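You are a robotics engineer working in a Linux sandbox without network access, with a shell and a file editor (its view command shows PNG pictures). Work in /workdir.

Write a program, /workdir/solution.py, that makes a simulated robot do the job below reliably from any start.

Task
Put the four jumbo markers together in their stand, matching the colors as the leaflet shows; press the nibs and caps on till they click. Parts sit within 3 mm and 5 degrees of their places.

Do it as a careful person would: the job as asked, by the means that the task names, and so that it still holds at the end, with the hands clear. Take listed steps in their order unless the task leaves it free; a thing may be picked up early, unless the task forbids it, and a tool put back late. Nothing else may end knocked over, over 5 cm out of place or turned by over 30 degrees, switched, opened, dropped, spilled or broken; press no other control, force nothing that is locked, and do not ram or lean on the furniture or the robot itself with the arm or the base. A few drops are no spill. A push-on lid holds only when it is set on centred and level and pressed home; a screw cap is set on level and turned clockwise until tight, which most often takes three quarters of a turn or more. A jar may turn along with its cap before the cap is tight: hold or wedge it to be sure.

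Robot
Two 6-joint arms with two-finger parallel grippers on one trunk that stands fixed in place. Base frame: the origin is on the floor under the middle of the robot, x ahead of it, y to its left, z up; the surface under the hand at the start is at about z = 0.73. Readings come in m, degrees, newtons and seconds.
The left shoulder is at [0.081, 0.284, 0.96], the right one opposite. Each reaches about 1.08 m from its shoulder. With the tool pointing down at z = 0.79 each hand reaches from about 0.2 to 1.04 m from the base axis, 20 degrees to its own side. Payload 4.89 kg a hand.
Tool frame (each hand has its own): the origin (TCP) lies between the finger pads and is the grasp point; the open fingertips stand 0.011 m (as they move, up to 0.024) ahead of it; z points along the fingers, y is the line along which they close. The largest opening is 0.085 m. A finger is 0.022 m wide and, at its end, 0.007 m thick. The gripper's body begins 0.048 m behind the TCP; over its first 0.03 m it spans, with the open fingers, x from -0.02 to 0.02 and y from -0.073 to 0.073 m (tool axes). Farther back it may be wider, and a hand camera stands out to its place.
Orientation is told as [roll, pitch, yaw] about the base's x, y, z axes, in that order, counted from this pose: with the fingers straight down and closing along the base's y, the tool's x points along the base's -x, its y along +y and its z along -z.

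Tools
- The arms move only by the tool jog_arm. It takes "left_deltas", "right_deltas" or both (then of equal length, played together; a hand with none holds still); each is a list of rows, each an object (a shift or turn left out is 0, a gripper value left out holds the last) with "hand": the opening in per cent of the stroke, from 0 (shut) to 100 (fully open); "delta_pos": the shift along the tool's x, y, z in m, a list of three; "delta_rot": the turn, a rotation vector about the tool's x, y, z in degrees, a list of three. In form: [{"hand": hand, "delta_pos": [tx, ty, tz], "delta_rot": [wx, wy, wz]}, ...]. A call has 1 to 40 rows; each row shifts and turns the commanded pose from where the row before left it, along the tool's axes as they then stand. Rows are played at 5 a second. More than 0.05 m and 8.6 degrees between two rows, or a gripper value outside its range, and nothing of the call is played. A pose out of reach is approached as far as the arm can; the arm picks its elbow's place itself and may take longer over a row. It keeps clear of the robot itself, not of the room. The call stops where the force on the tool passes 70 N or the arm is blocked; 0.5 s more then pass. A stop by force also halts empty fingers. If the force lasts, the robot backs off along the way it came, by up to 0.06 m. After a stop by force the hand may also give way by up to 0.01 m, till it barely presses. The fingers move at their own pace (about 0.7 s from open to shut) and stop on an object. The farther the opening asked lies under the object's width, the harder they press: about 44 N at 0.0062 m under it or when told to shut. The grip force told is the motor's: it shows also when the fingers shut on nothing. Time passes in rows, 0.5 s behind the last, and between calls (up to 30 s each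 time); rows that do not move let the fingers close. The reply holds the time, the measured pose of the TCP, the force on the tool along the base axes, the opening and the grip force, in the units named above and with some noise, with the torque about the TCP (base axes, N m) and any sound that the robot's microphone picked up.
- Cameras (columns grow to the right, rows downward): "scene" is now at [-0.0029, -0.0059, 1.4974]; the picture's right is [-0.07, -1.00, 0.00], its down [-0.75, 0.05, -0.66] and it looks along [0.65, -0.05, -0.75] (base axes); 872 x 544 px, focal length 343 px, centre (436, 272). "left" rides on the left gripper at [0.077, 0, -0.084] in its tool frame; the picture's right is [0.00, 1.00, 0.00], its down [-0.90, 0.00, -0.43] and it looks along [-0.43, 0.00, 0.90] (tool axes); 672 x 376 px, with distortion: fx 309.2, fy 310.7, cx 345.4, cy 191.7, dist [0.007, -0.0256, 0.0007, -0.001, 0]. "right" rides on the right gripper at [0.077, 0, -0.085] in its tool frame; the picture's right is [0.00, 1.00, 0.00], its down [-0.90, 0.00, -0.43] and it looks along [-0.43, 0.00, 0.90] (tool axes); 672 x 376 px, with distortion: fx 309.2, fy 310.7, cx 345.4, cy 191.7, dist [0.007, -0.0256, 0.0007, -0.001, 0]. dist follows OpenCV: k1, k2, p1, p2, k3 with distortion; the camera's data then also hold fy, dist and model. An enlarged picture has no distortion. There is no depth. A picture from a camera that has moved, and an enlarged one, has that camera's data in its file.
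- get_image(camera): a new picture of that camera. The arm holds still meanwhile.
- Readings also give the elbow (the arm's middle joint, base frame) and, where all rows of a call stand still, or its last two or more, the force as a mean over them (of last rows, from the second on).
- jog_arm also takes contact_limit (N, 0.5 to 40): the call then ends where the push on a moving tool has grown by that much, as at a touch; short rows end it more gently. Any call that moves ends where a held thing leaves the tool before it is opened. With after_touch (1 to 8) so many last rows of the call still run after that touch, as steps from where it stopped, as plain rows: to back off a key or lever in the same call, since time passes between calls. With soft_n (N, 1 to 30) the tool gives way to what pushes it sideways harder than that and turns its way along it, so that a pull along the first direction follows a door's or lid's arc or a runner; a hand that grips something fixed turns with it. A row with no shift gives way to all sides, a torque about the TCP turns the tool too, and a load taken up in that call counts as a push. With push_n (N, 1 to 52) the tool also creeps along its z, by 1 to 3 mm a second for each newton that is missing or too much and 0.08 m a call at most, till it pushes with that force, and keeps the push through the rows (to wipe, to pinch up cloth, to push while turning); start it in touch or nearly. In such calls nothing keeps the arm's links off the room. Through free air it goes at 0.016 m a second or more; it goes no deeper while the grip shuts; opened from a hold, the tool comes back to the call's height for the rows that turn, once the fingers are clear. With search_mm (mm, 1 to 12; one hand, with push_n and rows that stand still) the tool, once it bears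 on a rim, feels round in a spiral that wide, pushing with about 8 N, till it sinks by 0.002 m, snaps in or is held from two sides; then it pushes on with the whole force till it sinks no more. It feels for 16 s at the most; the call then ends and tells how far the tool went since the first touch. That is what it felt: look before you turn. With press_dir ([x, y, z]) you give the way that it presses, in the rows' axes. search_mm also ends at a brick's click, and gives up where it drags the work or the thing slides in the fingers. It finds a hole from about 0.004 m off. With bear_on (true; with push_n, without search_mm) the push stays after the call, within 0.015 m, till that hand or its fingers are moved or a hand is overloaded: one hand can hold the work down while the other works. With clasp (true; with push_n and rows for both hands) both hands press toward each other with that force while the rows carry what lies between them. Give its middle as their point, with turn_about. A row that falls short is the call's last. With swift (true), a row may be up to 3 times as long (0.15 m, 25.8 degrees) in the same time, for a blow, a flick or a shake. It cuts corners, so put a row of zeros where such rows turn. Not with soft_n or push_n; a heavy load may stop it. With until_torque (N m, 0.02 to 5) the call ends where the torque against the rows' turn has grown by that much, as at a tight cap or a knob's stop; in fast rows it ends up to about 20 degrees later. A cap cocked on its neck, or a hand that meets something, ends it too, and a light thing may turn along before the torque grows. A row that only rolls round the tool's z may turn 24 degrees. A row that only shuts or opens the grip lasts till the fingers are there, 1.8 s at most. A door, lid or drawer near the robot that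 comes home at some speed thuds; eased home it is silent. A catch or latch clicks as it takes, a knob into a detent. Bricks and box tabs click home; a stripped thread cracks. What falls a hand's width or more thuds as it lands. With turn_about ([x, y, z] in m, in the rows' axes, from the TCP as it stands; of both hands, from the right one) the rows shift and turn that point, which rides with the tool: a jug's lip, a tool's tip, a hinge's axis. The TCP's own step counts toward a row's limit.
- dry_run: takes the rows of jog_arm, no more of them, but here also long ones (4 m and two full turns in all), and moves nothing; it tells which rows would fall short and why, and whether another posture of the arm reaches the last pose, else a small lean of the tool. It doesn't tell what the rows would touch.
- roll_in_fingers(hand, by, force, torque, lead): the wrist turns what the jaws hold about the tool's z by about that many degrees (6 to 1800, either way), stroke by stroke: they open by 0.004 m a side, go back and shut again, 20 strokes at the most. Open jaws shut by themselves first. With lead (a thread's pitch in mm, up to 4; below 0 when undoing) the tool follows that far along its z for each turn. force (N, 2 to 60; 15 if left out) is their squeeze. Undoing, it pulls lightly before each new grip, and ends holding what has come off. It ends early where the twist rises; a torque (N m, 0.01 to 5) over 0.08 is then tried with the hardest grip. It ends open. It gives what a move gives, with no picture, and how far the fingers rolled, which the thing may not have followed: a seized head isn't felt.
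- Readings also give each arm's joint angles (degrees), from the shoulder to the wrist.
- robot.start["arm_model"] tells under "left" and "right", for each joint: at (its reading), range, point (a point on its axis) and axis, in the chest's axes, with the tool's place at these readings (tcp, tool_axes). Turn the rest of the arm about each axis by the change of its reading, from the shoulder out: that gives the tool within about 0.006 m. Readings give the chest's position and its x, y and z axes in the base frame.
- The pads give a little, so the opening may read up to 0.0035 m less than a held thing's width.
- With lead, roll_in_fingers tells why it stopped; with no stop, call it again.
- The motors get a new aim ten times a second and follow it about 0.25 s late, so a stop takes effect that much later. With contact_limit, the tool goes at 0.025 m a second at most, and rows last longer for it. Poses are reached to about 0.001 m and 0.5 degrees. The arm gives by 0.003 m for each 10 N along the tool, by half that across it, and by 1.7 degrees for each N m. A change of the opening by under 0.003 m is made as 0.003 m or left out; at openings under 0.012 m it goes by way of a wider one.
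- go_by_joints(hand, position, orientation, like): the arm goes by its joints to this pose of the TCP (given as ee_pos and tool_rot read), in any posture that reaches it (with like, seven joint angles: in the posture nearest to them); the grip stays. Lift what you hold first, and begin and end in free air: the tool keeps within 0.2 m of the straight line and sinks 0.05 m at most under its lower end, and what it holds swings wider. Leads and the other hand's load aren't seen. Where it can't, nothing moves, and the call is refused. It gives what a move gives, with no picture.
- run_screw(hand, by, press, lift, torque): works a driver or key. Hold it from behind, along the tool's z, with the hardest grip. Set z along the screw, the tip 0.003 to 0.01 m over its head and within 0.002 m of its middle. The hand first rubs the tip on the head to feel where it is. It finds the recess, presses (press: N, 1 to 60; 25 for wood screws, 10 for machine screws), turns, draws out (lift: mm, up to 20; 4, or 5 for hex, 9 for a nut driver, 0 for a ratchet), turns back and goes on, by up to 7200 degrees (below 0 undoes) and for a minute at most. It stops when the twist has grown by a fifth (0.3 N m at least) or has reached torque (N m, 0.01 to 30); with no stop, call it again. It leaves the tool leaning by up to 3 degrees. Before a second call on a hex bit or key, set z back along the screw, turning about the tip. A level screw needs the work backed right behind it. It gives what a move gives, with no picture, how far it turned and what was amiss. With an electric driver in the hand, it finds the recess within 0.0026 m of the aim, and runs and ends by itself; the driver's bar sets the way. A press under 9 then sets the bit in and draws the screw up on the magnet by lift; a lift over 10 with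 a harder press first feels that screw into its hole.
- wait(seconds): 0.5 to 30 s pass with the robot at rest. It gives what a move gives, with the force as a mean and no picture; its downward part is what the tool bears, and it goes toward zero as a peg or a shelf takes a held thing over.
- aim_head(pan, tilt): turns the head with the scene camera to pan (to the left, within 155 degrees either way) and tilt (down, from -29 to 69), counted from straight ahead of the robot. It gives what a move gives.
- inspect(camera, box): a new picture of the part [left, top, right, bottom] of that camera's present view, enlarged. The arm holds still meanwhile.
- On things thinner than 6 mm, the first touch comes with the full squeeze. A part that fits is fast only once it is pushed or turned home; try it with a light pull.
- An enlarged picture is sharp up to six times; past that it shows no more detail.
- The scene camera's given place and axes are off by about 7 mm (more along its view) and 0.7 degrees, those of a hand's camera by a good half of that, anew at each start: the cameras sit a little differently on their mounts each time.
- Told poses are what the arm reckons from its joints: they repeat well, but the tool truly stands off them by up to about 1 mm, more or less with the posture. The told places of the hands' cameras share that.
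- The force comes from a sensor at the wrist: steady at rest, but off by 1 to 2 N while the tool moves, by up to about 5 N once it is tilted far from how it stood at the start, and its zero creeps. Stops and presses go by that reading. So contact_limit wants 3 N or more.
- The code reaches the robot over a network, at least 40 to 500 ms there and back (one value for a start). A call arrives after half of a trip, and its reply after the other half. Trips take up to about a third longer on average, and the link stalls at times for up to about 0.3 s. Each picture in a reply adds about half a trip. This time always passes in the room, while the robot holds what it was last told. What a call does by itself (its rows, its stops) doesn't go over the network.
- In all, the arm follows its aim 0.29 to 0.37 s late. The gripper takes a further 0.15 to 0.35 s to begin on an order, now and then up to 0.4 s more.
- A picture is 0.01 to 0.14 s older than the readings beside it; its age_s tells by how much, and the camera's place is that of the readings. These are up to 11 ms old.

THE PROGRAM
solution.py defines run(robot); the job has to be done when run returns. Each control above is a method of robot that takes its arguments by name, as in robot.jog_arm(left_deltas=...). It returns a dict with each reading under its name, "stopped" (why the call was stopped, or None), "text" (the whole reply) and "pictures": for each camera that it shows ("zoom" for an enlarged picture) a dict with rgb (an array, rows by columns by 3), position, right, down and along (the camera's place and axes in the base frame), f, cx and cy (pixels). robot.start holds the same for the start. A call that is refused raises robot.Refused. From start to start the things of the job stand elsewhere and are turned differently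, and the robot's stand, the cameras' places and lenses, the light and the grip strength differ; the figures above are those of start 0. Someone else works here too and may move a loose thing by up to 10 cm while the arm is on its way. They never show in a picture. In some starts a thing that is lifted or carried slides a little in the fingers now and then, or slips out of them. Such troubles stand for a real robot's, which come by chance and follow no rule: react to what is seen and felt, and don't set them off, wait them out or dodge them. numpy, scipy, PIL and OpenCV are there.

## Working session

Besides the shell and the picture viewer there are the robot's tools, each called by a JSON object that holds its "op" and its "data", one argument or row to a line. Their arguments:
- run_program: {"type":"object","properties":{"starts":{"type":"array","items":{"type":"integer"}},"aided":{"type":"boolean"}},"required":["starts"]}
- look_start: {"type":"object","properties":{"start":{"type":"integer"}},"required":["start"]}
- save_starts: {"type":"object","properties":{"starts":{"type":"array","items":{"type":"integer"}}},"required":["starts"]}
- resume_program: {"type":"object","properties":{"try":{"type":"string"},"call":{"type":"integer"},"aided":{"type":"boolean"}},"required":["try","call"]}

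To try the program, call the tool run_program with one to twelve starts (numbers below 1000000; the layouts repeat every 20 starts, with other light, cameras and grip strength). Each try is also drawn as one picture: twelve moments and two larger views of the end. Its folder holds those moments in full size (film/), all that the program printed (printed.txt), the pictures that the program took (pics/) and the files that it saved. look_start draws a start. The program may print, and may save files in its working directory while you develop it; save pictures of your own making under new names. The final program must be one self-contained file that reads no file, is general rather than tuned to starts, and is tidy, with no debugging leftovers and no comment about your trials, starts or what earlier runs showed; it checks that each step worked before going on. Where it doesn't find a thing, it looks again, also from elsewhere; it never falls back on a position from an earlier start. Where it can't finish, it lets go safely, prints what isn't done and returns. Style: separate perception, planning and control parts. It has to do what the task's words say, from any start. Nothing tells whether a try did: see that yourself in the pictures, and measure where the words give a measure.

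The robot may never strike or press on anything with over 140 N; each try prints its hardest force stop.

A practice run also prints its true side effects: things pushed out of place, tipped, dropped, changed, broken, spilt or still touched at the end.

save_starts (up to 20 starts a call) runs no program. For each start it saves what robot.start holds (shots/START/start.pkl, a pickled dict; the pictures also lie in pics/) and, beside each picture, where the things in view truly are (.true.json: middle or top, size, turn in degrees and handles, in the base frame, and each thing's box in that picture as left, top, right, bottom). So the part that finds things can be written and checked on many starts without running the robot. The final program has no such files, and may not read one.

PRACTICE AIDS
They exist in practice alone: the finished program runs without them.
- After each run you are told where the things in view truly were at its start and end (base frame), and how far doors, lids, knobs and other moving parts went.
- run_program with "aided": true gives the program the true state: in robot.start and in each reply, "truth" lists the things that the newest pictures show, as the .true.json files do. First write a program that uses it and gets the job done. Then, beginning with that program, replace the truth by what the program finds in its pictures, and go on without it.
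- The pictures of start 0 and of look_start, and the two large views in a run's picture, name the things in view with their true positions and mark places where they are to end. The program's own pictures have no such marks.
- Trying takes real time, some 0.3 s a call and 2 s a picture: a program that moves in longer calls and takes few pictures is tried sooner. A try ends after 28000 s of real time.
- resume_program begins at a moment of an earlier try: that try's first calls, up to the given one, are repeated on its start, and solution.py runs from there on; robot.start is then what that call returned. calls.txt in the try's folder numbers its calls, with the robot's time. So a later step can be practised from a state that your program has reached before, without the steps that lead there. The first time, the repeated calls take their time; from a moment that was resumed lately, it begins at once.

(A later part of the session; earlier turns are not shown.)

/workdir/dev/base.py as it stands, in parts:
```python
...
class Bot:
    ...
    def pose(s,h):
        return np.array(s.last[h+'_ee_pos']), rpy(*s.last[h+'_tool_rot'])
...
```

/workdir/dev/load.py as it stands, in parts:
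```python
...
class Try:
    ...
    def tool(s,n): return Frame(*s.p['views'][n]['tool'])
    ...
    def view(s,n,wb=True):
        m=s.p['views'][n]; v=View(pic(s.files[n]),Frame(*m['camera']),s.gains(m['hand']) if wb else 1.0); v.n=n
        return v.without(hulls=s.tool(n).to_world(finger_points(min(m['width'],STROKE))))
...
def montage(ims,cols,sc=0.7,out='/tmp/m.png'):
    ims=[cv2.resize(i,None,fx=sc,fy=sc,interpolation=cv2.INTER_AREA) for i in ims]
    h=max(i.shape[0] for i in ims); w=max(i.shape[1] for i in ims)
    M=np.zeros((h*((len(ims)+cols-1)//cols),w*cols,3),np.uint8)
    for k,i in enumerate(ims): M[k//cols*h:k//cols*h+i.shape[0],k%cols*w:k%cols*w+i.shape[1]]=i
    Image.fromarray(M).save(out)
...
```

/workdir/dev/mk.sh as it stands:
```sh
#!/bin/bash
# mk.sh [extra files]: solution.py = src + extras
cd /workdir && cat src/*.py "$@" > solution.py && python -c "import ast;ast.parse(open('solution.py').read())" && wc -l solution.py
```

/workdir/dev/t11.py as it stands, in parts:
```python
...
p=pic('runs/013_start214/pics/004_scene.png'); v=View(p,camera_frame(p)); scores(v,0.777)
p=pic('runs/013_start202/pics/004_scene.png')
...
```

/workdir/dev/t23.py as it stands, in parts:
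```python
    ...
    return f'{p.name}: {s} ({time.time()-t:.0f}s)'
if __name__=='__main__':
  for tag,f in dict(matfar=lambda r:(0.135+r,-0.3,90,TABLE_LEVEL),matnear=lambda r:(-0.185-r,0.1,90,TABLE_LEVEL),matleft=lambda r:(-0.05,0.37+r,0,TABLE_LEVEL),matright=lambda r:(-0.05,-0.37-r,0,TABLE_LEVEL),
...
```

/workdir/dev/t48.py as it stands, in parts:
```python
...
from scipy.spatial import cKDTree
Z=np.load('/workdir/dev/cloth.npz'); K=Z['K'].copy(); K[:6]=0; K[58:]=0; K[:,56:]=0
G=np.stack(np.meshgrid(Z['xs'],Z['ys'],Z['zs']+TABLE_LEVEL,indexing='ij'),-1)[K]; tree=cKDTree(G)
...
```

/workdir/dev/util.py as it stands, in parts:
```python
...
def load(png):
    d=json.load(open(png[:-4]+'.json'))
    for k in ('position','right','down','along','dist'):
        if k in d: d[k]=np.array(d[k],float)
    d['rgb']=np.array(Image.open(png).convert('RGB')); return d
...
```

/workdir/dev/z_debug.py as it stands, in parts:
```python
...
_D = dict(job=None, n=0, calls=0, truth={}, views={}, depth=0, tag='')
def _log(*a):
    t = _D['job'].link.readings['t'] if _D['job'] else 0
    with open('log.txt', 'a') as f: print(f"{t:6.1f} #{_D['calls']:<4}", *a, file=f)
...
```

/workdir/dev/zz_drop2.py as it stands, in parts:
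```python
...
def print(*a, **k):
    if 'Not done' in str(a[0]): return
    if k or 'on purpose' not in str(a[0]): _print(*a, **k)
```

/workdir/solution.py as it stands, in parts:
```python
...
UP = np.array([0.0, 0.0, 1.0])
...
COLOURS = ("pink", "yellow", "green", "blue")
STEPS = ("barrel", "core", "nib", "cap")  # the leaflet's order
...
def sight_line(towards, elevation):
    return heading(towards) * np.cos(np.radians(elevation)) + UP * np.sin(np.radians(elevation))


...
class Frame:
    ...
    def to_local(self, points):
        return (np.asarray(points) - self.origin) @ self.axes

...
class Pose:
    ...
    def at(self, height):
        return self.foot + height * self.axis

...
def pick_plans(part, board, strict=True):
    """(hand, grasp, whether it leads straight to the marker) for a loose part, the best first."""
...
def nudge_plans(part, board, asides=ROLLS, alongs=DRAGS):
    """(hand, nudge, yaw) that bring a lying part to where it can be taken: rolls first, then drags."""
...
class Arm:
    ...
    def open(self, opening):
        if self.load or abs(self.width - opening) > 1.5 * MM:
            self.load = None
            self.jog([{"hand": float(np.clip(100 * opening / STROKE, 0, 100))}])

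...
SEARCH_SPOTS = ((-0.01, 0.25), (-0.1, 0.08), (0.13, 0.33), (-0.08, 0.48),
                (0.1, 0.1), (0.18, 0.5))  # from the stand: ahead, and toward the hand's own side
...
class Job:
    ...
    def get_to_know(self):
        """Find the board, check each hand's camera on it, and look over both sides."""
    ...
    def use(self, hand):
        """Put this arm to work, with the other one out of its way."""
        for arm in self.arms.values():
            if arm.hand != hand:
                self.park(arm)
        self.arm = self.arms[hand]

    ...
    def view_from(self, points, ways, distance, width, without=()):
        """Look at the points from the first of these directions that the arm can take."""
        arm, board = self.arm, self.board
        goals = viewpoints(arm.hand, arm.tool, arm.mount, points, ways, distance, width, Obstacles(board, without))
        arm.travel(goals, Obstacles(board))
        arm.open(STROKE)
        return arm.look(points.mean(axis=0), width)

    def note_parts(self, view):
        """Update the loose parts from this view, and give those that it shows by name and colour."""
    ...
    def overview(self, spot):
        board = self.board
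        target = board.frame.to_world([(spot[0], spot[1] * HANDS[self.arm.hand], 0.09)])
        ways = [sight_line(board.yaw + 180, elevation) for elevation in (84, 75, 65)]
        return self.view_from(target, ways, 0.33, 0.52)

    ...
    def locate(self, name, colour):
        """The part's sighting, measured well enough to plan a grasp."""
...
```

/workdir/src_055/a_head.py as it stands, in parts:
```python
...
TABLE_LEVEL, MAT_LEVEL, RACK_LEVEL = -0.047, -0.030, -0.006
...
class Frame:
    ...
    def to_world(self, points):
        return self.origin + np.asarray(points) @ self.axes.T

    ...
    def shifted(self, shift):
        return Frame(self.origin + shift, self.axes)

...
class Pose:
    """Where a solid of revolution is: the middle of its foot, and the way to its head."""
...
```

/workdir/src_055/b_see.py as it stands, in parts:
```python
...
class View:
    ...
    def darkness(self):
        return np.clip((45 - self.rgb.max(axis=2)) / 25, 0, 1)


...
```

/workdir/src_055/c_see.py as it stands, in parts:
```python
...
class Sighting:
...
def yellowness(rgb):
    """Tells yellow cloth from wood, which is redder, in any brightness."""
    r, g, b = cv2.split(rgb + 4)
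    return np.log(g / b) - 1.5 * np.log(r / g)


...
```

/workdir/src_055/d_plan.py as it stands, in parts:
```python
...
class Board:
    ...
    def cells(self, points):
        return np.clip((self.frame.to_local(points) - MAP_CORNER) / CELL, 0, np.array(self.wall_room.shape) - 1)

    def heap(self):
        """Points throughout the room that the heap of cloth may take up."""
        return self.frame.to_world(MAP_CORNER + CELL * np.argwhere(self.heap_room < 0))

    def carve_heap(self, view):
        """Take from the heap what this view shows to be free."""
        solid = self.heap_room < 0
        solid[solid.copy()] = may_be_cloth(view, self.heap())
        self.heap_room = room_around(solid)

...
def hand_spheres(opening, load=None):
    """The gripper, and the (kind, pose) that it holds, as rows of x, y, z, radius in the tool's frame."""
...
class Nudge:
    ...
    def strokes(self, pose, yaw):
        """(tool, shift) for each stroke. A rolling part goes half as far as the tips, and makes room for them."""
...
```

View /tmp/m.png

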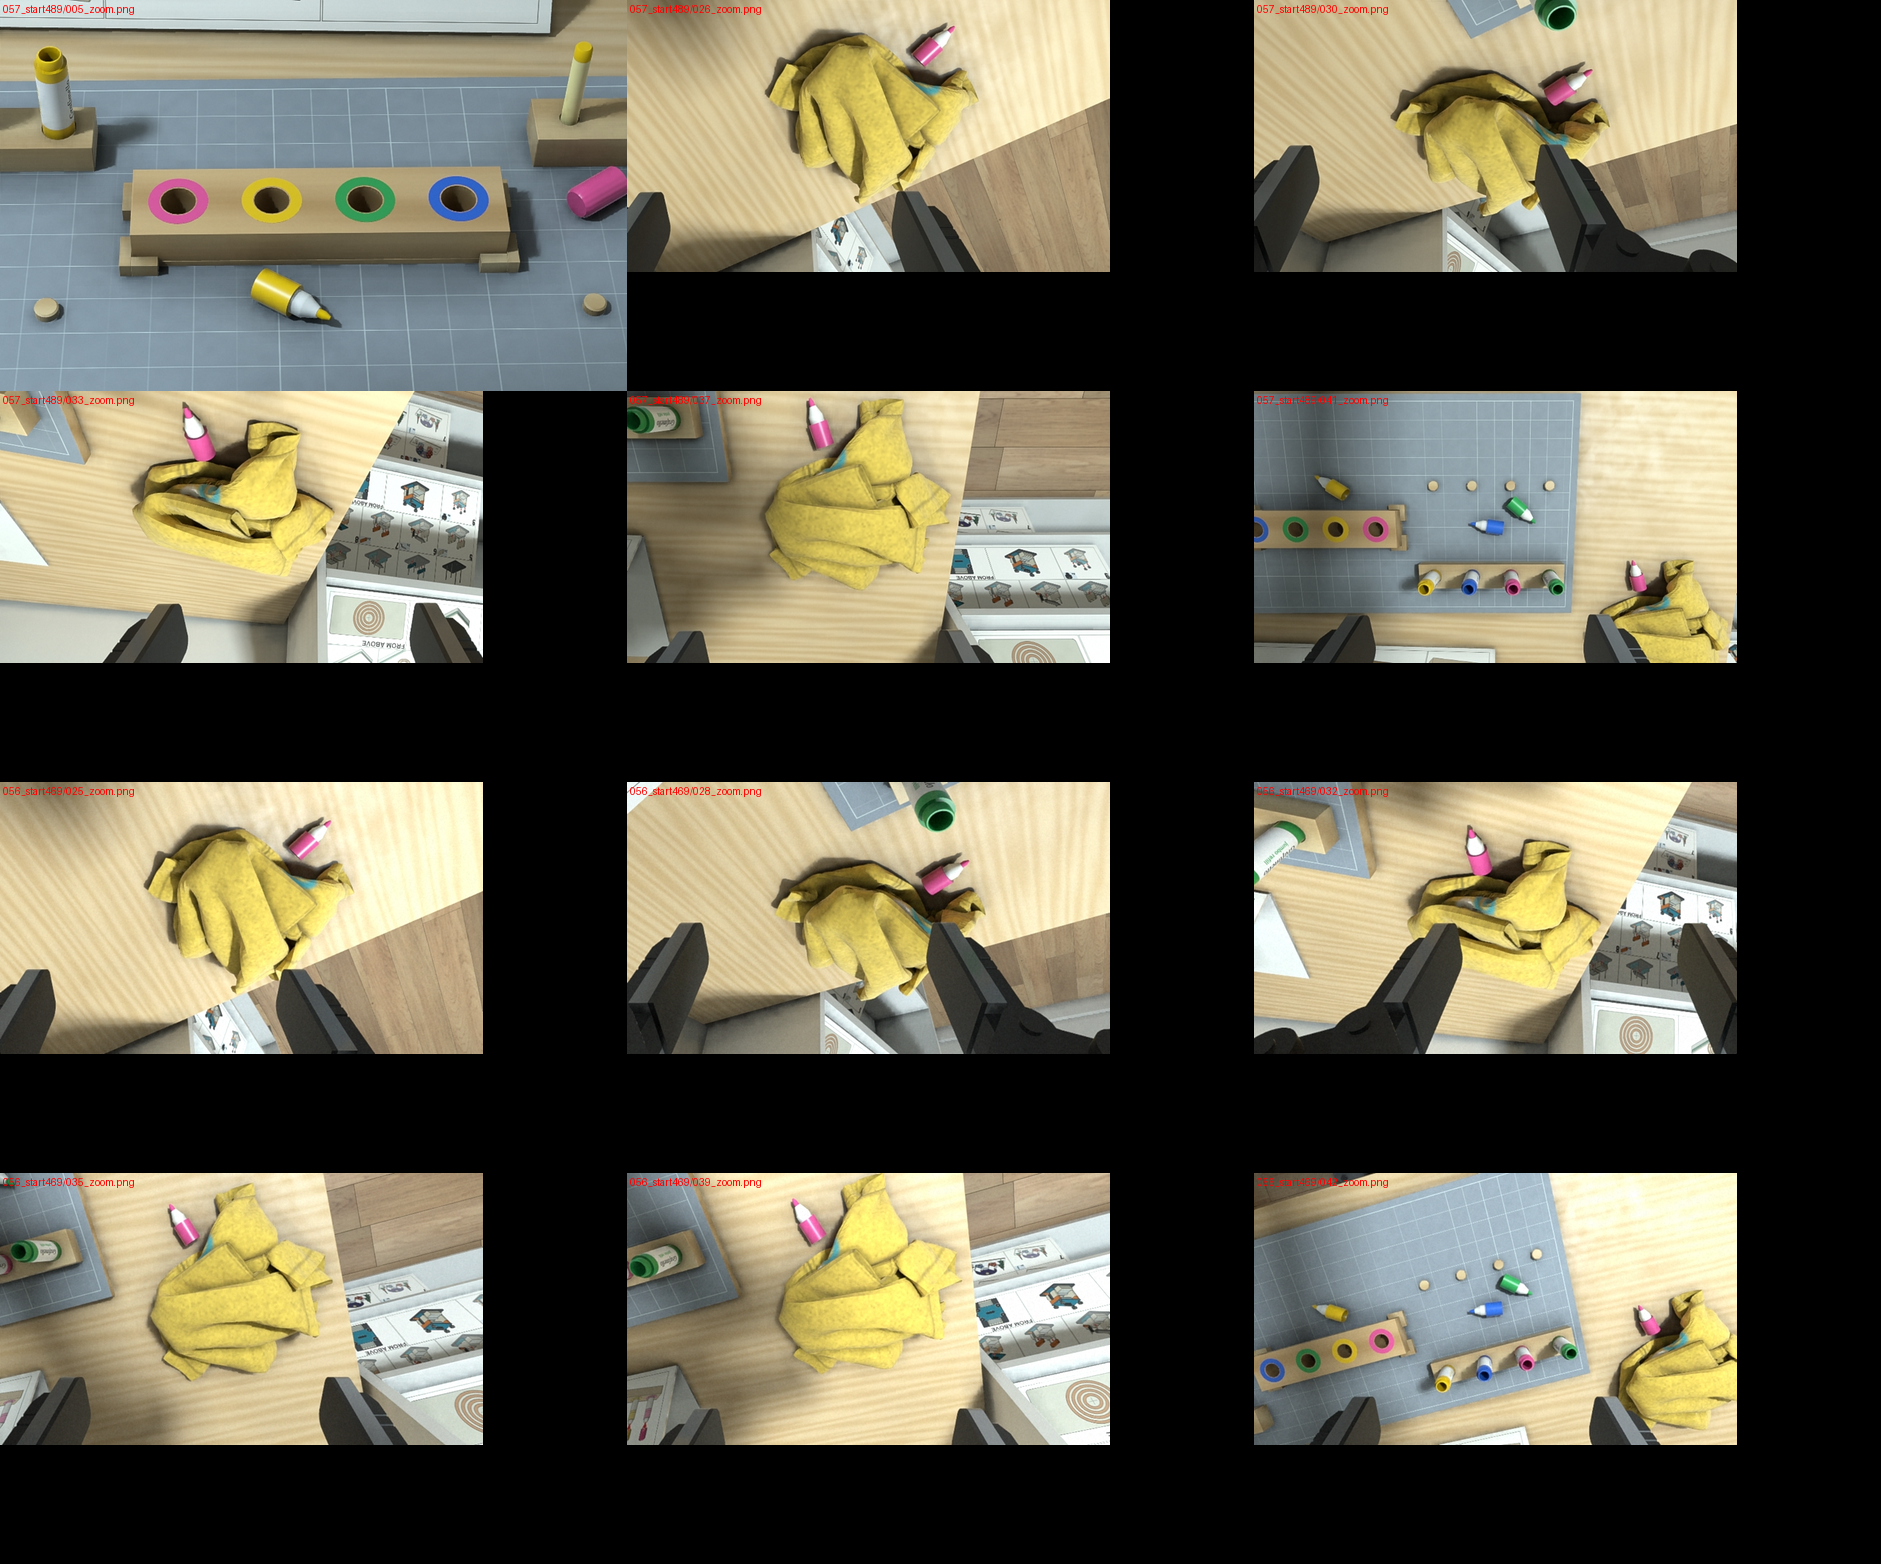

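```bash
cd /workdir && cat > dev/zz_heap.py <<'EOF'
# experiment: get to know, locate the nib nearest the heap, dump the board, take more views around it
def _work(self):
    self.get_to_know()
    board = self.board
    self.use("left")
    if not any(k[0] == "nib" and board.frame.to_local(p.pose.foot)[1] > 0.42 for k, p in board.loose.items()):
        self.note_parts(self.overview(SEARCH_SPOTS[3]))
    key = min((k for k in board.loose if k[0] == "nib"), key=lambda k: np.linalg.norm(board.frame.to_local(board.loose[k].pose.foot)[:2] - (0.15, 0.5)))
    first = _D['calls']
    part = self.locate(*key)
    located = [n for n in _D['views'] if n > first]
    _log('plans', len(list(pick_plans(part, board, True))), len(list(pick_plans(part, board, False))), len(list(nudge_plans(part, board))))
    extra = {}
    over = part.pose.at(np.array([[0.02]])) + 0.04 * UP
    for side, elevation in ((180, 88), (180, 70), (180, 50), (-90, 70), (-90, 50), (-90, 35), (-135, 60), (135, 65), (-45, 60), (90, 70)):
        ways = [sight_line(board.yaw + side + aside, elevation + rise) for rise in (0, 10, -10) for aside in (0, 15, -15)]
        with contextlib.suppress(Setback):
            extra[side, elevation] = self.view_from(over, ways, 0.25, 0.3).n
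    _pickle.dump(dict(heap_room=board.heap_room, wall_room=board.wall_room, leaflet=board.leaflet, key=key, located=located, extra=extra, carved=_D.get('heap'),
                      loose={k: (p.pose.foot, p.pose.axis, p.share) for k, p in board.loose.items()},
                      mount=(self.arm.mount.origin, self.arm.mount.axes)), open('heap.pkl', 'wb'))
    self.home = set(itertools.product(STEPS, COLOURS))
    print('experiment only: nothing was assembled')
Job.work = _work
EOF
dev/mk.sh dev/z_debug.py dev/zz_heap.py
```

```text
2084 solution.py
```

{"op": "run_program", "data": {
  "starts": [489,509,529,549,569,511],
  "aided": true
}}

```text
start 489: the program ran to its end; ended at 112 s after 89 calls; force stops 0; side effects: none; picture: runs/058_start489/film.png
truly, at the start (base frame, m): pink jumbo barrel middle [0.685, 0.228, 0.789], turned -90.0 degrees; pink ink core middle [0.685, -0.374, 0.791], turned -90.0 degrees; yellow jumbo barrel middle [0.685, 0.116, 0.789], turned -90.0 degrees; yellow ink core middle [0.685, -0.206, 0.791], turned -90.0 degrees; green jumbo barrel middle [0.685, 0.284, 0.789], turned -90.0 degrees; green ink core middle [0.685, -0.318, 0.791], turned -90.0 degrees; blue jumbo barrel middle [0.685, 0.172, 0.789], turned -90.0 degrees; blue ink core middle [0.685, -0.262, 0.791], turned -90.0 degrees; pink jumbo nib middle [0.69, 0.425, 0.74], turned -72.0 degrees; pink jumbo cap middle [0.636, -0.219, 0.757], turned 37.0 degrees; yellow jumbo nib middle [0.554, -0.029, 0.757], turned -63.0 degrees; yellow jumbo cap middle [0.584, -0.398, 0.757], turned 42.0 degrees; green jumbo nib middle [0.592, 0.246, 0.757], turned -6.0 degrees; green jumbo cap middle [0.632, -0.408, 0.757], turned -81.0 degrees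; blue jumbo nib middle [0.612, 0.193, 0.757], turned -32.0 degrees; blue jumbo cap middle [0.737, -0.338, 0.757], turned 92.0 degrees
truly, at the end (base frame, m): pink jumbo barrel middle [0.685, 0.228, 0.789], turned -90.0 degrees; pink ink core middle [0.685, -0.374, 0.791], turned -90.0 degrees; yellow jumbo barrel middle [0.685, 0.116, 0.789], turned -90.0 degrees; yellow ink core middle [0.685, -0.206, 0.791], turned -90.0 degrees; green jumbo barrel middle [0.685, 0.284, 0.789], turned -90.0 degrees; green ink core middle [0.685, -0.318, 0.791], turned -90.0 degrees; blue jumbo barrel middle [0.685, 0.172, 0.789], turned -90.0 degrees; blue ink core middle [0.685, -0.262, 0.791], turned -90.0 degrees; pink jumbo nib middle [0.69, 0.425, 0.74], turned -72.0 degrees; pink jumbo cap middle [0.636, -0.219, 0.757], turned 37.0 degrees; yellow jumbo nib middle [0.554, -0.029, 0.757], turned -63.0 degrees; yellow jumbo cap middle [0.584, -0.398, 0.757], turned 42.0 degrees; green jumbo nib middle [0.592, 0.246, 0.757], turned -6.0 degrees; green jumbo cap middle [0.632, -0.408, 0.757], turned -81.0 degrees; blue jumbo nib middle [0.612, 0.193, 0.757], turned -32.0 degrees; blue jumbo cap middle [0.737, -0.338, 0.757], turned 92.0 degrees
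experiment only: nothing was assembled
All four markers are put together.

start 509: the program ran to its end; ended at 143 s after 92 calls; force stops 0; side effects: none; picture: runs/058_start509/film.png
truly, at the start (base frame, m): pink jumbo barrel middle [0.685, 0.228, 0.789], turned -90.0 degrees; pink ink core middle [0.685, -0.374, 0.791], turned -90.0 degrees; yellow jumbo barrel middle [0.685, 0.116, 0.789], turned -90.0 degrees; yellow ink core middle [0.685, -0.206, 0.791], turned -90.0 degrees; green jumbo barrel middle [0.685, 0.284, 0.789], turned -90.0 degrees; green ink core middle [0.685, -0.318, 0.791], turned -90.0 degrees; blue jumbo barrel middle [0.685, 0.172, 0.789], turned -90.0 degrees; blue ink core middle [0.685, -0.262, 0.791], turned -90.0 degrees; pink jumbo nib middle [0.69, 0.425, 0.74], turned -72.0 degrees; pink jumbo cap middle [0.636, -0.219, 0.757], turned 37.0 degrees; yellow jumbo nib middle [0.554, -0.029, 0.757], turned -63.0 degrees; yellow jumbo cap middle [0.584, -0.398, 0.757], turned 42.0 degrees; green jumbo nib middle [0.592, 0.246, 0.757], turned -6.0 degrees; green jumbo cap middle [0.632, -0.408, 0.757], turned -81.0 degrees; blue jumbo nib middle [0.612, 0.193, 0.757], turned -32.0 degrees; blue jumbo cap middle [0.737, -0.338, 0.757], turned 92.0 degrees
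truly, at the end (base frame, m): pink jumbo barrel middle [0.685, 0.228, 0.789], turned -90.0 degrees; pink ink core middle [0.685, -0.374, 0.791], turned -90.0 degrees; yellow jumbo barrel middle [0.685, 0.116, 0.789], turned -90.0 degrees; yellow ink core middle [0.685, -0.206, 0.791], turned -90.0 degrees; green jumbo barrel middle [0.685, 0.284, 0.789], turned -90.0 degrees; green ink core middle [0.685, -0.318, 0.791], turned -90.0 degrees; blue jumbo barrel middle [0.685, 0.172, 0.789], turned -90.0 degrees; blue ink core middle [0.685, -0.262, 0.791], turned -90.0 degrees; pink jumbo nib middle [0.69, 0.425, 0.74], turned -72.0 degrees; pink jumbo cap middle [0.636, -0.219, 0.757], turned 37.0 degrees; yellow jumbo nib middle [0.554, -0.029, 0.757], turned -63.0 degrees; yellow jumbo cap middle [0.584, -0.398, 0.757], turned 42.0 degrees; green jumbo nib middle [0.592, 0.246, 0.757], turned -6.0 degrees; green jumbo cap middle [0.632, -0.408, 0.757], turned -81.0 degrees; blue jumbo nib middle [0.612, 0.193, 0.757], turned -32.0 degrees; blue jumbo cap middle [0.737, -0.338, 0.757], turned 92.0 degrees
experiment only: nothing was assembled
All four markers are put together.

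start 529: the program ran to its end; ended at 114 s after 92 calls; force stops 0; side effects: none; picture: runs/058_start529/film.png
truly, at the start (base frame, m): pink jumbo barrel middle [0.685, 0.228, 0.789], turned -90.0 degrees; pink ink core middle [0.685, -0.374, 0.791], turned -90.0 degrees; yellow jumbo barrel middle [0.685, 0.116, 0.789], turned -90.0 degrees; yellow ink core middle [0.685, -0.206, 0.791], turned -90.0 degrees; green jumbo barrel middle [0.685, 0.284, 0.789], turned -90.0 degrees; green ink core middle [0.685, -0.318, 0.791], turned -90.0 degrees; blue jumbo barrel middle [0.685, 0.172, 0.789], turned -90.0 degrees; blue ink core middle [0.685, -0.262, 0.791], turned -90.0 degrees; pink jumbo nib middle [0.69, 0.425, 0.74], turned -72.0 degrees; pink jumbo cap middle [0.636, -0.219, 0.757], turned 37.0 degrees; yellow jumbo nib middle [0.554, -0.029, 0.757], turned -63.0 degrees; yellow jumbo cap middle [0.584, -0.398, 0.757], turned 42.0 degrees; green jumbo nib middle [0.592, 0.246, 0.757], turned -6.0 degrees; green jumbo cap middle [0.632, -0.408, 0.757], turned -81.0 degrees; blue jumbo nib middle [0.612, 0.193, 0.757], turned -32.0 degrees; blue jumbo cap middle [0.737, -0.338, 0.757], turned 92.0 degrees
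truly, at the end (base frame, m): pink jumbo barrel middle [0.685, 0.228, 0.789], turned -90.0 degrees; pink ink core middle [0.685, -0.374, 0.791], turned -90.0 degrees; yellow jumbo barrel middle [0.685, 0.116, 0.789], turned -90.0 degrees; yellow ink core middle [0.685, -0.206, 0.791], turned -90.0 degrees; green jumbo barrel middle [0.685, 0.284, 0.789], turned -90.0 degrees; green ink core middle [0.685, -0.318, 0.791], turned -90.0 degrees; blue jumbo barrel middle [0.685, 0.172, 0.789], turned -90.0 degrees; blue ink core middle [0.685, -0.262, 0.791], turned -90.0 degrees; pink jumbo nib middle [0.69, 0.425, 0.74], turned -72.0 degrees; pink jumbo cap middle [0.636, -0.219, 0.757], turned 37.0 degrees; yellow jumbo nib middle [0.554, -0.029, 0.757], turned -63.0 degrees; yellow jumbo cap middle [0.584, -0.398, 0.757], turned 42.0 degrees; green jumbo nib middle [0.592, 0.246, 0.757], turned -6.0 degrees; green jumbo cap middle [0.632, -0.408, 0.757], turned -81.0 degrees; blue jumbo nib middle [0.612, 0.193, 0.757], turned -32.0 degrees; blue jumbo cap middle [0.737, -0.338, 0.757], turned 92.0 degrees
experiment only: nothing was assembled
All four markers are put together.

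start 549: the program ran to its end; ended at 110 s after 92 calls; force stops 0; side effects: none; picture: runs/058_start549/film.png
truly, at the start (base frame, m): pink jumbo barrel middle [0.685, 0.228, 0.789], turned -90.0 degrees; pink ink core middle [0.685, -0.374, 0.791], turned -90.0 degrees; yellow jumbo barrel middle [0.685, 0.116, 0.789], turned -90.0 degrees; yellow ink core middle [0.685, -0.206, 0.791], turned -90.0 degrees; green jumbo barrel middle [0.685, 0.284, 0.789], turned -90.0 degrees; green ink core middle [0.685, -0.318, 0.791], turned -90.0 degrees; blue jumbo barrel middle [0.685, 0.172, 0.789], turned -90.0 degrees; blue ink core middle [0.685, -0.262, 0.791], turned -90.0 degrees; pink jumbo nib middle [0.69, 0.425, 0.74], turned -72.0 degrees; pink jumbo cap middle [0.636, -0.219, 0.757], turned 37.0 degrees; yellow jumbo nib middle [0.554, -0.029, 0.757], turned -63.0 degrees; yellow jumbo cap middle [0.584, -0.398, 0.757], turned 42.0 degrees; green jumbo nib middle [0.592, 0.246, 0.757], turned -6.0 degrees; green jumbo cap middle [0.632, -0.408, 0.757], turned -81.0 degrees; blue jumbo nib middle [0.612, 0.193, 0.757], turned -32.0 degrees; blue jumbo cap middle [0.737, -0.338, 0.757], turned 92.0 degrees
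truly, at the end (base frame, m): pink jumbo barrel middle [0.685, 0.228, 0.789], turned -90.0 degrees; pink ink core middle [0.685, -0.374, 0.791], turned -90.0 degrees; yellow jumbo barrel middle [0.685, 0.116, 0.789], turned -90.0 degrees; yellow ink core middle [0.685, -0.206, 0.791], turned -90.0 degrees; green jumbo barrel middle [0.685, 0.284, 0.789], turned -90.0 degrees; green ink core middle [0.685, -0.318, 0.791], turned -90.0 degrees; blue jumbo barrel middle [0.685, 0.172, 0.789], turned -90.0 degrees; blue ink core middle [0.685, -0.262, 0.791], turned -90.0 degrees; pink jumbo nib middle [0.69, 0.425, 0.74], turned -72.0 degrees; pink jumbo cap middle [0.636, -0.219, 0.757], turned 37.0 degrees; yellow jumbo nib middle [0.554, -0.029, 0.757], turned -63.0 degrees; yellow jumbo cap middle [0.584, -0.398, 0.757], turned 42.0 degrees; green jumbo nib middle [0.592, 0.246, 0.757], turned -6.0 degrees; green jumbo cap middle [0.632, -0.408, 0.757], turned -81.0 degrees; blue jumbo nib middle [0.612, 0.193, 0.757], turned -32.0 degrees; blue jumbo cap middle [0.737, -0.338, 0.757], turned 92.0 degrees
experiment only: nothing was assembled
All four markers are put together.

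start 569: the program ran to its end; ended at 114 s after 92 calls; force stops 0; side effects: none; picture: runs/058_start569/film.png
truly, at the start (base frame, m): pink jumbo barrel middle [0.685, 0.228, 0.789], turned -90.0 degrees; pink ink core middle [0.685, -0.374, 0.791], turned -90.0 degrees; yellow jumbo barrel middle [0.685, 0.116, 0.789], turned -90.0 degrees; yellow ink core middle [0.685, -0.206, 0.791], turned -90.0 degrees; green jumbo barrel middle [0.685, 0.284, 0.789], turned -90.0 degrees; green ink core middle [0.685, -0.318, 0.791], turned -90.0 degrees; blue jumbo barrel middle [0.685, 0.172, 0.789], turned -90.0 degrees; blue ink core middle [0.685, -0.262, 0.791], turned -90.0 degrees; pink jumbo nib middle [0.69, 0.425, 0.74], turned -72.0 degrees; pink jumbo cap middle [0.636, -0.219, 0.757], turned 37.0 degrees; yellow jumbo nib middle [0.554, -0.029, 0.757], turned -63.0 degrees; yellow jumbo cap middle [0.584, -0.398, 0.757], turned 42.0 degrees; green jumbo nib middle [0.592, 0.246, 0.757], turned -6.0 degrees; green jumbo cap middle [0.632, -0.408, 0.757], turned -81.0 degrees; blue jumbo nib middle [0.612, 0.193, 0.757], turned -32.0 degrees; blue jumbo cap middle [0.737, -0.338, 0.757], turned 92.0 degrees
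truly, at the end (base frame, m): pink jumbo barrel middle [0.685, 0.228, 0.789], turned -90.0 degrees; pink ink core middle [0.685, -0.374, 0.791], turned -90.0 degrees; yellow jumbo barrel middle [0.685, 0.116, 0.789], turned -90.0 degrees; yellow ink core middle [0.685, -0.206, 0.791], turned -90.0 degrees; green jumbo barrel middle [0.685, 0.284, 0.789], turned -90.0 degrees; green ink core middle [0.685, -0.318, 0.791], turned -90.0 degrees; blue jumbo barrel middle [0.685, 0.172, 0.789], turned -90.0 degrees; blue ink core middle [0.685, -0.262, 0.791], turned -90.0 degrees; pink jumbo nib middle [0.69, 0.425, 0.74], turned -72.0 degrees; pink jumbo cap middle [0.636, -0.219, 0.757], turned 37.0 degrees; yellow jumbo nib middle [0.554, -0.029, 0.757], turned -63.0 degrees; yellow jumbo cap middle [0.584, -0.398, 0.757], turned 42.0 degrees; green jumbo nib middle [0.592, 0.246, 0.757], turned -6.0 degrees; green jumbo cap middle [0.632, -0.408, 0.757], turned -81.0 degrees; blue jumbo nib middle [0.612, 0.193, 0.757], turned -32.0 degrees; blue jumbo cap middle [0.737, -0.338, 0.757], turned 92.0 degrees
experiment only: nothing was assembled
All four markers are put together.

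start 511: the program ran to its end; ended at 120 s after 95 calls; force stops 0; side effects: none; picture: runs/058_start511/film.png
truly, at the start (base frame, m): pink jumbo barrel middle [0.585, 0.228, 0.789], turned -90.0 degrees; pink ink core middle [0.585, -0.374, 0.791], turned -90.0 degrees; yellow jumbo barrel middle [0.585, 0.116, 0.789], turned -90.0 degrees; yellow ink core middle [0.585, -0.206, 0.791], turned -90.0 degrees; green jumbo barrel middle [0.585, 0.284, 0.789], turned -90.0 degrees; green ink core middle [0.585, -0.318, 0.791], turned -90.0 degrees; blue jumbo barrel middle [0.585, 0.172, 0.789], turned -90.0 degrees; blue ink core middle [0.585, -0.262, 0.791], turned -90.0 degrees; pink jumbo nib middle [0.64, 0.171, 0.757], turned 151.0 degrees; pink jumbo cap middle [0.459, -0.16, 0.757], turned -99.0 degrees; yellow jumbo nib middle [0.355, 0.067, 0.757], turned 132.0 degrees; yellow jumbo cap middle [0.509, -0.481, 0.74], turned 60.0 degrees; green jumbo nib middle [0.521, 0.317, 0.757], turned 163.0 degrees; green jumbo cap middle [0.391, -0.363, 0.757], turned -167.0 degrees; blue jumbo nib middle [0.636, 0.369, 0.74], turned -134.0 degrees; blue jumbo cap middle [0.445, -0.456, 0.74], turned -154.0 degrees
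truly, at the end (base frame, m): pink jumbo barrel middle [0.585, 0.228, 0.789], turned -90.0 degrees; pink ink core middle [0.585, -0.374, 0.791], turned -90.0 degrees; yellow jumbo barrel middle [0.585, 0.116, 0.789], turned -90.0 degrees; yellow ink core middle [0.585, -0.206, 0.791], turned -90.0 degrees; green jumbo barrel middle [0.585, 0.284, 0.789], turned -90.0 degrees; green ink core middle [0.585, -0.318, 0.791], turned -90.0 degrees; blue jumbo barrel middle [0.585, 0.172, 0.789], turned -90.0 degrees; blue ink core middle [0.585, -0.262, 0.791], turned -90.0 degrees; pink jumbo nib middle [0.64, 0.171, 0.757], turned 151.0 degrees; pink jumbo cap middle [0.459, -0.16, 0.757], turned -99.0 degrees; yellow jumbo nib middle [0.355, 0.067, 0.757], turned 132.0 degrees; yellow jumbo cap middle [0.509, -0.481, 0.74], turned 60.0 degrees; green jumbo nib middle [0.521, 0.317, 0.757], turned 163.0 degrees; green jumbo cap middle [0.391, -0.363, 0.757], turned -167.0 degrees; blue jumbo nib middle [0.636, 0.369, 0.74], turned -134.0 degrees; blue jumbo cap middle [0.445, -0.456, 0.74], turned -154.0 degrees
experiment only: nothing was assembled
All four markers are put together.
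```

```bash
cd /workdir && dev/mk.sh && for d in runs/058_*; do echo $d $(grep "carved\|plans\|noway" $d/log.txt | awk '{$1="";$2="";print}' | tr -s ' ' | tr '\n' ';'); done; cat > dev/t50.py <<'EOF'
from load import *
from scipy.spatial import cKDTree
Z=np.load('/workdir/dev/cloth.npz'); K=Z['K'].copy(); K[:6]=0; K[58:]=0; K[:,56:]=0
G=np.stack(np.meshgrid(Z['xs'],Z['ys'],Z['zs']+TABLE_LEVEL,indexing='ij'),-1)[K]; tree=cKDTree(G)
def real(b,tool,opening):
    s=hand_spheres(opening); d=tree.query(b.frame.to_local(tool.to_world(s[:,:3])))[0]-s[:,3]-.0025
    return round(d.min()*1000)
def setup(d):
    T=Try(d); h=pickle.load(open(d+'/heap.pkl','rb')); b=T.board; b.leaflet=h['leaflet']; b.done=dict.fromkeys(COLOURS,2)
    b.loose={k:Sighting(*k,Pose(f,a),s) for k,(f,a,s) in h['loose'].items() if k[0] in('nib','cap')}
    return T,h,b,b.loose[h['key']]
def report(tag,b,p):
    gap=ndimage.map_coordinates(b.heap_room,b.cells(b.frame.to_world(G)).T,order=1,mode='nearest')
    o=[]
    for strict in (True,False):
        pl=list(pick_plans(p,b,strict)); o.append((len(pl),[real(b,g.tool(p.pose),g.opening) for h,g,dd in pl][:3]))
    nu=[(n.side,n.aside,round(n.along,3),min(real(b,t.shifted(s*f),n.opening) for t,s in n.strokes(p.pose,y) for f in (0,.5,1))) for h,n,y in itertools.islice(nudge_plans(p,b),1)]
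    print('  ',tag,len(b.heap()),'out max %.0f p99 %.0f'%(gap.max()*1000,np.percentile(gap,99)*1000),o,nu)
if __name__=='__main__':
  for d in sorted(glob.glob('/workdir/runs/058_*')):
    T,h,b,p=setup(d); print(d[-3:],list(h['extra']) if d.endswith('489') else '')
    b.heap_room=h['heap_room']; report('as run',b,p)
    for n in h['located']: b.carve_heap(T.view(n))
    report('+locate',b,p)
    for n in h['extra'].values(): b.carve_heap(T.view(n))
    report('+extra',b,p)
EOF
python dev/t50.py
```

```text
1946 solution.py
runs/058_start489 carved 22 3292; carved 25 2534; carved 28 1859; noway; carved 31 1793; noway; plans 6 19 0;
runs/058_start509 carved 22 3293; carved 25 2466; carved 28 2127; carved 31 1985; carved 34 1954; noway; plans 33 53 0;
runs/058_start511 carved 22 3369; carved 25 2415; carved 28 2028; carved 31 1871; carved 34 1838; plans 6 9 132;
runs/058_start529 carved 22 3194; carved 25 2331; carved 28 2062; noway; carved 31 1958; noway; plans 6 24 0;
runs/058_start549 carved 22 3310; carved 25 2469; carved 28 2178; carved 31 1956; carved 34 1928; noway; plans 29 47 0;
runs/058_start569 carved 22 3269; carved 25 2478; carved 28 2205; carved 31 1936; carved 34 1897; noway; plans 29 61 0;
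489 [(180, 88), (180, 70), (180, 50), (-90, 70), (-90, 50), (-90, 35), (-135, 60), (135, 65), (-45, 60), (90, 70)]
   as run 1793 out max 6 p99 2 [(6, [8, 10, 8]), (19, [8, 10, 11])] []
   +locate 1780 out max 6 p99 2 [(6, [8, 10, 8]), (19, [8, 10, 11])] []
   +extra 1648 out max 9 p99 3 [(41, [3, 6, 7]), (84, [3, 6, 7])] [(-1, np.float64(0.004), 0.0, -18)]
509 
   as run 1954 out max 6 p99 2 [(33, [3, 6, 7]), (53, [3, 6, 7])] []
   +locate 1941 out max 6 p99 2 [(33, [3, 6, 7]), (53, [3, 6, 7])] []
   +extra 1712 out max 9 p99 4 [(45, [3, 6, 7]), (84, [3, 6, 7])] [(-1, np.float64(0.004), 0.0, -18)]
511 
   as run 1838 out max 7 p99 2 [(24, [16, 12, 20]), (27, [-11, 1, 1])] [(-1, np.float64(0.004), 0.0, 10)]
   +locate 1837 out max 7 p99 2 [(24, [16, 12, 20]), (27, [-11, 1, 1])] [(-1, np.float64(0.004), 0.0, 10)]
   +extra 1686 out max 13 p99 6 [(24, [16, 12, 20]), (36, [-11, 1, 1])] [(-1, np.float64(0.004), 0.0, 10)]
529 
   as run 1958 out max 8 p99 2 [(6, [-7, -6, -6]), (24, [-5, -5, -5])] []
   +locate 1945 out max 8 p99 2 [(6, [-7, -6, -6]), (24, [-5, -5, -5])] []
   +extra 1768 out max 9 p99 3 [(39, [4, 5, 6]), (77, [4, 5, 6])] []
549 
   as run 1928 out max 6 p99 2 [(29, [4, 6, 7]), (47, [4, 6, 7])] []
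   +locate 1916 out max 8 p99 2 [(29, [4, 6, 7]), (47, [4, 6, 7])] []
   +extra 1713 out max 9 p99 3 [(39, [4, 6, 7]), (72, [4, 6, 7])] [(-1, 0.0, np.float64(0.025), -13)]
569 
   as run 1897 out max 7 p99 2 [(29, [3, 5, 7]), (61, [3, 5, 7])] []
   +locate 1888 out max 8 p99 2 [(29, [3, 5, 7]), (61, [3, 5, 7])] []
   +extra 1719 out max 9 p99 3 [(39, [3, 5, 7]), (85, [3, 5, 7])] [(-1, np.float64(0.004), 0.0, -17)]
```

```bash
cd /workdir && cat > dev/t51.py <<'EOF'
from t50 import *
ims=[]
for d in ('058_start489','058_start511'):
    T,h,b,p=setup('/workdir/runs/'+d)
    for k in ((180,88),(180,70),(180,50),(-90,70),(-90,50),(-90,35)):
        if k not in h['extra']: continue
        view=T.view(h['extra'][k])
        cloth = np.uint8((yellowness(view.rgb) > 0.3) | (view.darkness() > 0.4))
        cloth = ndimage.binary_fill_holes(cv2.morphologyEx(cloth, cv2.MORPH_CLOSE, np.ones((9, 9)))) | view.hidden
        im=np.clip(view.rgb,0,255).astype(np.uint8).copy()
        im[cv2.morphologyEx(np.uint8(cloth),cv2.MORPH_GRADIENT,np.ones((3,3)))>0]=(255,0,0)
        cv2.putText(im,f'{d[-3:]} {k}',(5,25),0,0.8,(0,0,255),2); ims.append(im)
montage(ims,3,0.65)
for d in sorted(glob.glob('/workdir/runs/058_*')):
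    T,h,b,p=setup(d); print(d[-3:], 'heap gap at part %.0f'%(1000*ndimage.map_coordinates(h['heap_room'],b.cells(p.pose.at(np.array([[0.012]]))).T,order=1)[0]))
    for ks in ([(180,88)],[(-90,70)],[(180,88),(-90,70)],[(180,88),(180,70),(-90,70),(-90,50)]):
        b.heap_room=h['heap_room']
        for k in ks:
            if k in h['extra']: b.carve_heap(T.view(h['extra'][k]))
        report(str(ks),b,p)
EOF
python dev/t51.py
```

```text
489 heap gap at part 24
   [(180, 88)] 1792 out max 6 p99 2 [(7, [7, 8, 10]), (20, [7, 8, 10])] []
   [(-90, 70)] 1790 out max 6 p99 2 [(6, [8, 10, 8]), (19, [8, 10, 11])] []
   [(180, 88), (-90, 70)] 1789 out max 6 p99 2 [(7, [7, 8, 10]), (20, [7, 8, 10])] []
   [(180, 88), (180, 70), (-90, 70), (-90, 50)] 1763 out max 6 p99 2 [(7, [7, 8, 10]), (32, [7, 8, 10])] []
509 heap gap at part 24
   [(180, 88)] 1954 out max 6 p99 2 [(33, [3, 6, 7]), (53, [3, 6, 7])] []
   [(-90, 70)] 1952 out max 6 p99 2 [(33, [3, 6, 7]), (53, [3, 6, 7])] []
   [(180, 88), (-90, 70)] 1952 out max 6 p99 2 [(33, [3, 6, 7]), (53, [3, 6, 7])] []
   [(180, 88), (180, 70), (-90, 70), (-90, 50)] 1905 out max 8 p99 2 [(33, [3, 6, 7]), (56, [3, 6, 7])] []
511 heap gap at part 21
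   [(180, 88)] 1837 out max 7 p99 2 [(24, [16, 12, 20]), (27, [-11, 1, 1])] [(-1, np.float64(0.004), 0.0, 10)]
   [(-90, 70)] 1836 out max 7 p99 2 [(24, [16, 12, 20]), (27, [-11, 1, 1])] [(-1, np.float64(0.004), 0.0, 10)]
   [(180, 88), (-90, 70)] 1836 out max 7 p99 2 [(24, [16, 12, 20]), (27, [-11, 1, 1])] [(-1, np.float64(0.004), 0.0, 10)]
   [(180, 88), (180, 70), (-90, 70), (-90, 50)] 1831 out max 7 p99 2 [(24, [16, 12, 20]), (27, [-11, 1, 1])] [(-1, np.float64(0.004), 0.0, 10)]
529 heap gap at part 22
   [(180, 88)] 1956 out max 8 p99 2 [(6, [-7, -6, -6]), (24, [-5, -5, -5])] []
   [(-90, 70)] 1956 out max 8 p99 2 [(6, [-7, -6, -6]), (24, [-5, -5, -5])] []
   [(180, 88), (-90, 70)] 1954 out max 8 p99 2 [(6, [-7, -6, -6]), (24, [-5, -5, -5])] []
   [(180, 88), (180, 70), (-90, 70), (-90, 50)] 1934 out max 8 p99 2 [(6, [-7, -6, -6]), (24, [-5, -5, -5])] []
549 heap gap at part 27
   [(180, 88)] 1928 out max 6 p99 2 [(29, [4, 6, 7]), (47, [4, 6, 7])] []
   [(-90, 70)] 1922 out max 6 p99 2 [(29, [4, 6, 7]), (47, [4, 6, 7])] []
   [(180, 88), (-90, 70)] 1922 out max 6 p99 2 [(29, [4, 6, 7]), (47, [4, 6, 7])] []
   [(180, 88), (180, 70), (-90, 70), (-90, 50)] 1881 out max 6 p99 2 [(29, [4, 6, 7]), (47, [4, 6, 7])] []
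569 heap gap at part 28
   [(180, 88)] 1896 out max 7 p99 2 [(29, [3, 5, 7]), (61, [3, 5, 7])] []
   [(-90, 70)] 1896 out max 7 p99 2 [(29, [3, 5, 7]), (61, [3, 5, 7])] []
   [(180, 88), (-90, 70)] 1895 out max 7 p99 2 [(29, [3, 5, 7]), (61, [3, 5, 7])] []
   [(180, 88), (180, 70), (-90, 70), (-90, 50)] 1858 out max 7 p99 2 [(30, [3, 5, 7]), (73, [3, 5, 7])] []
```

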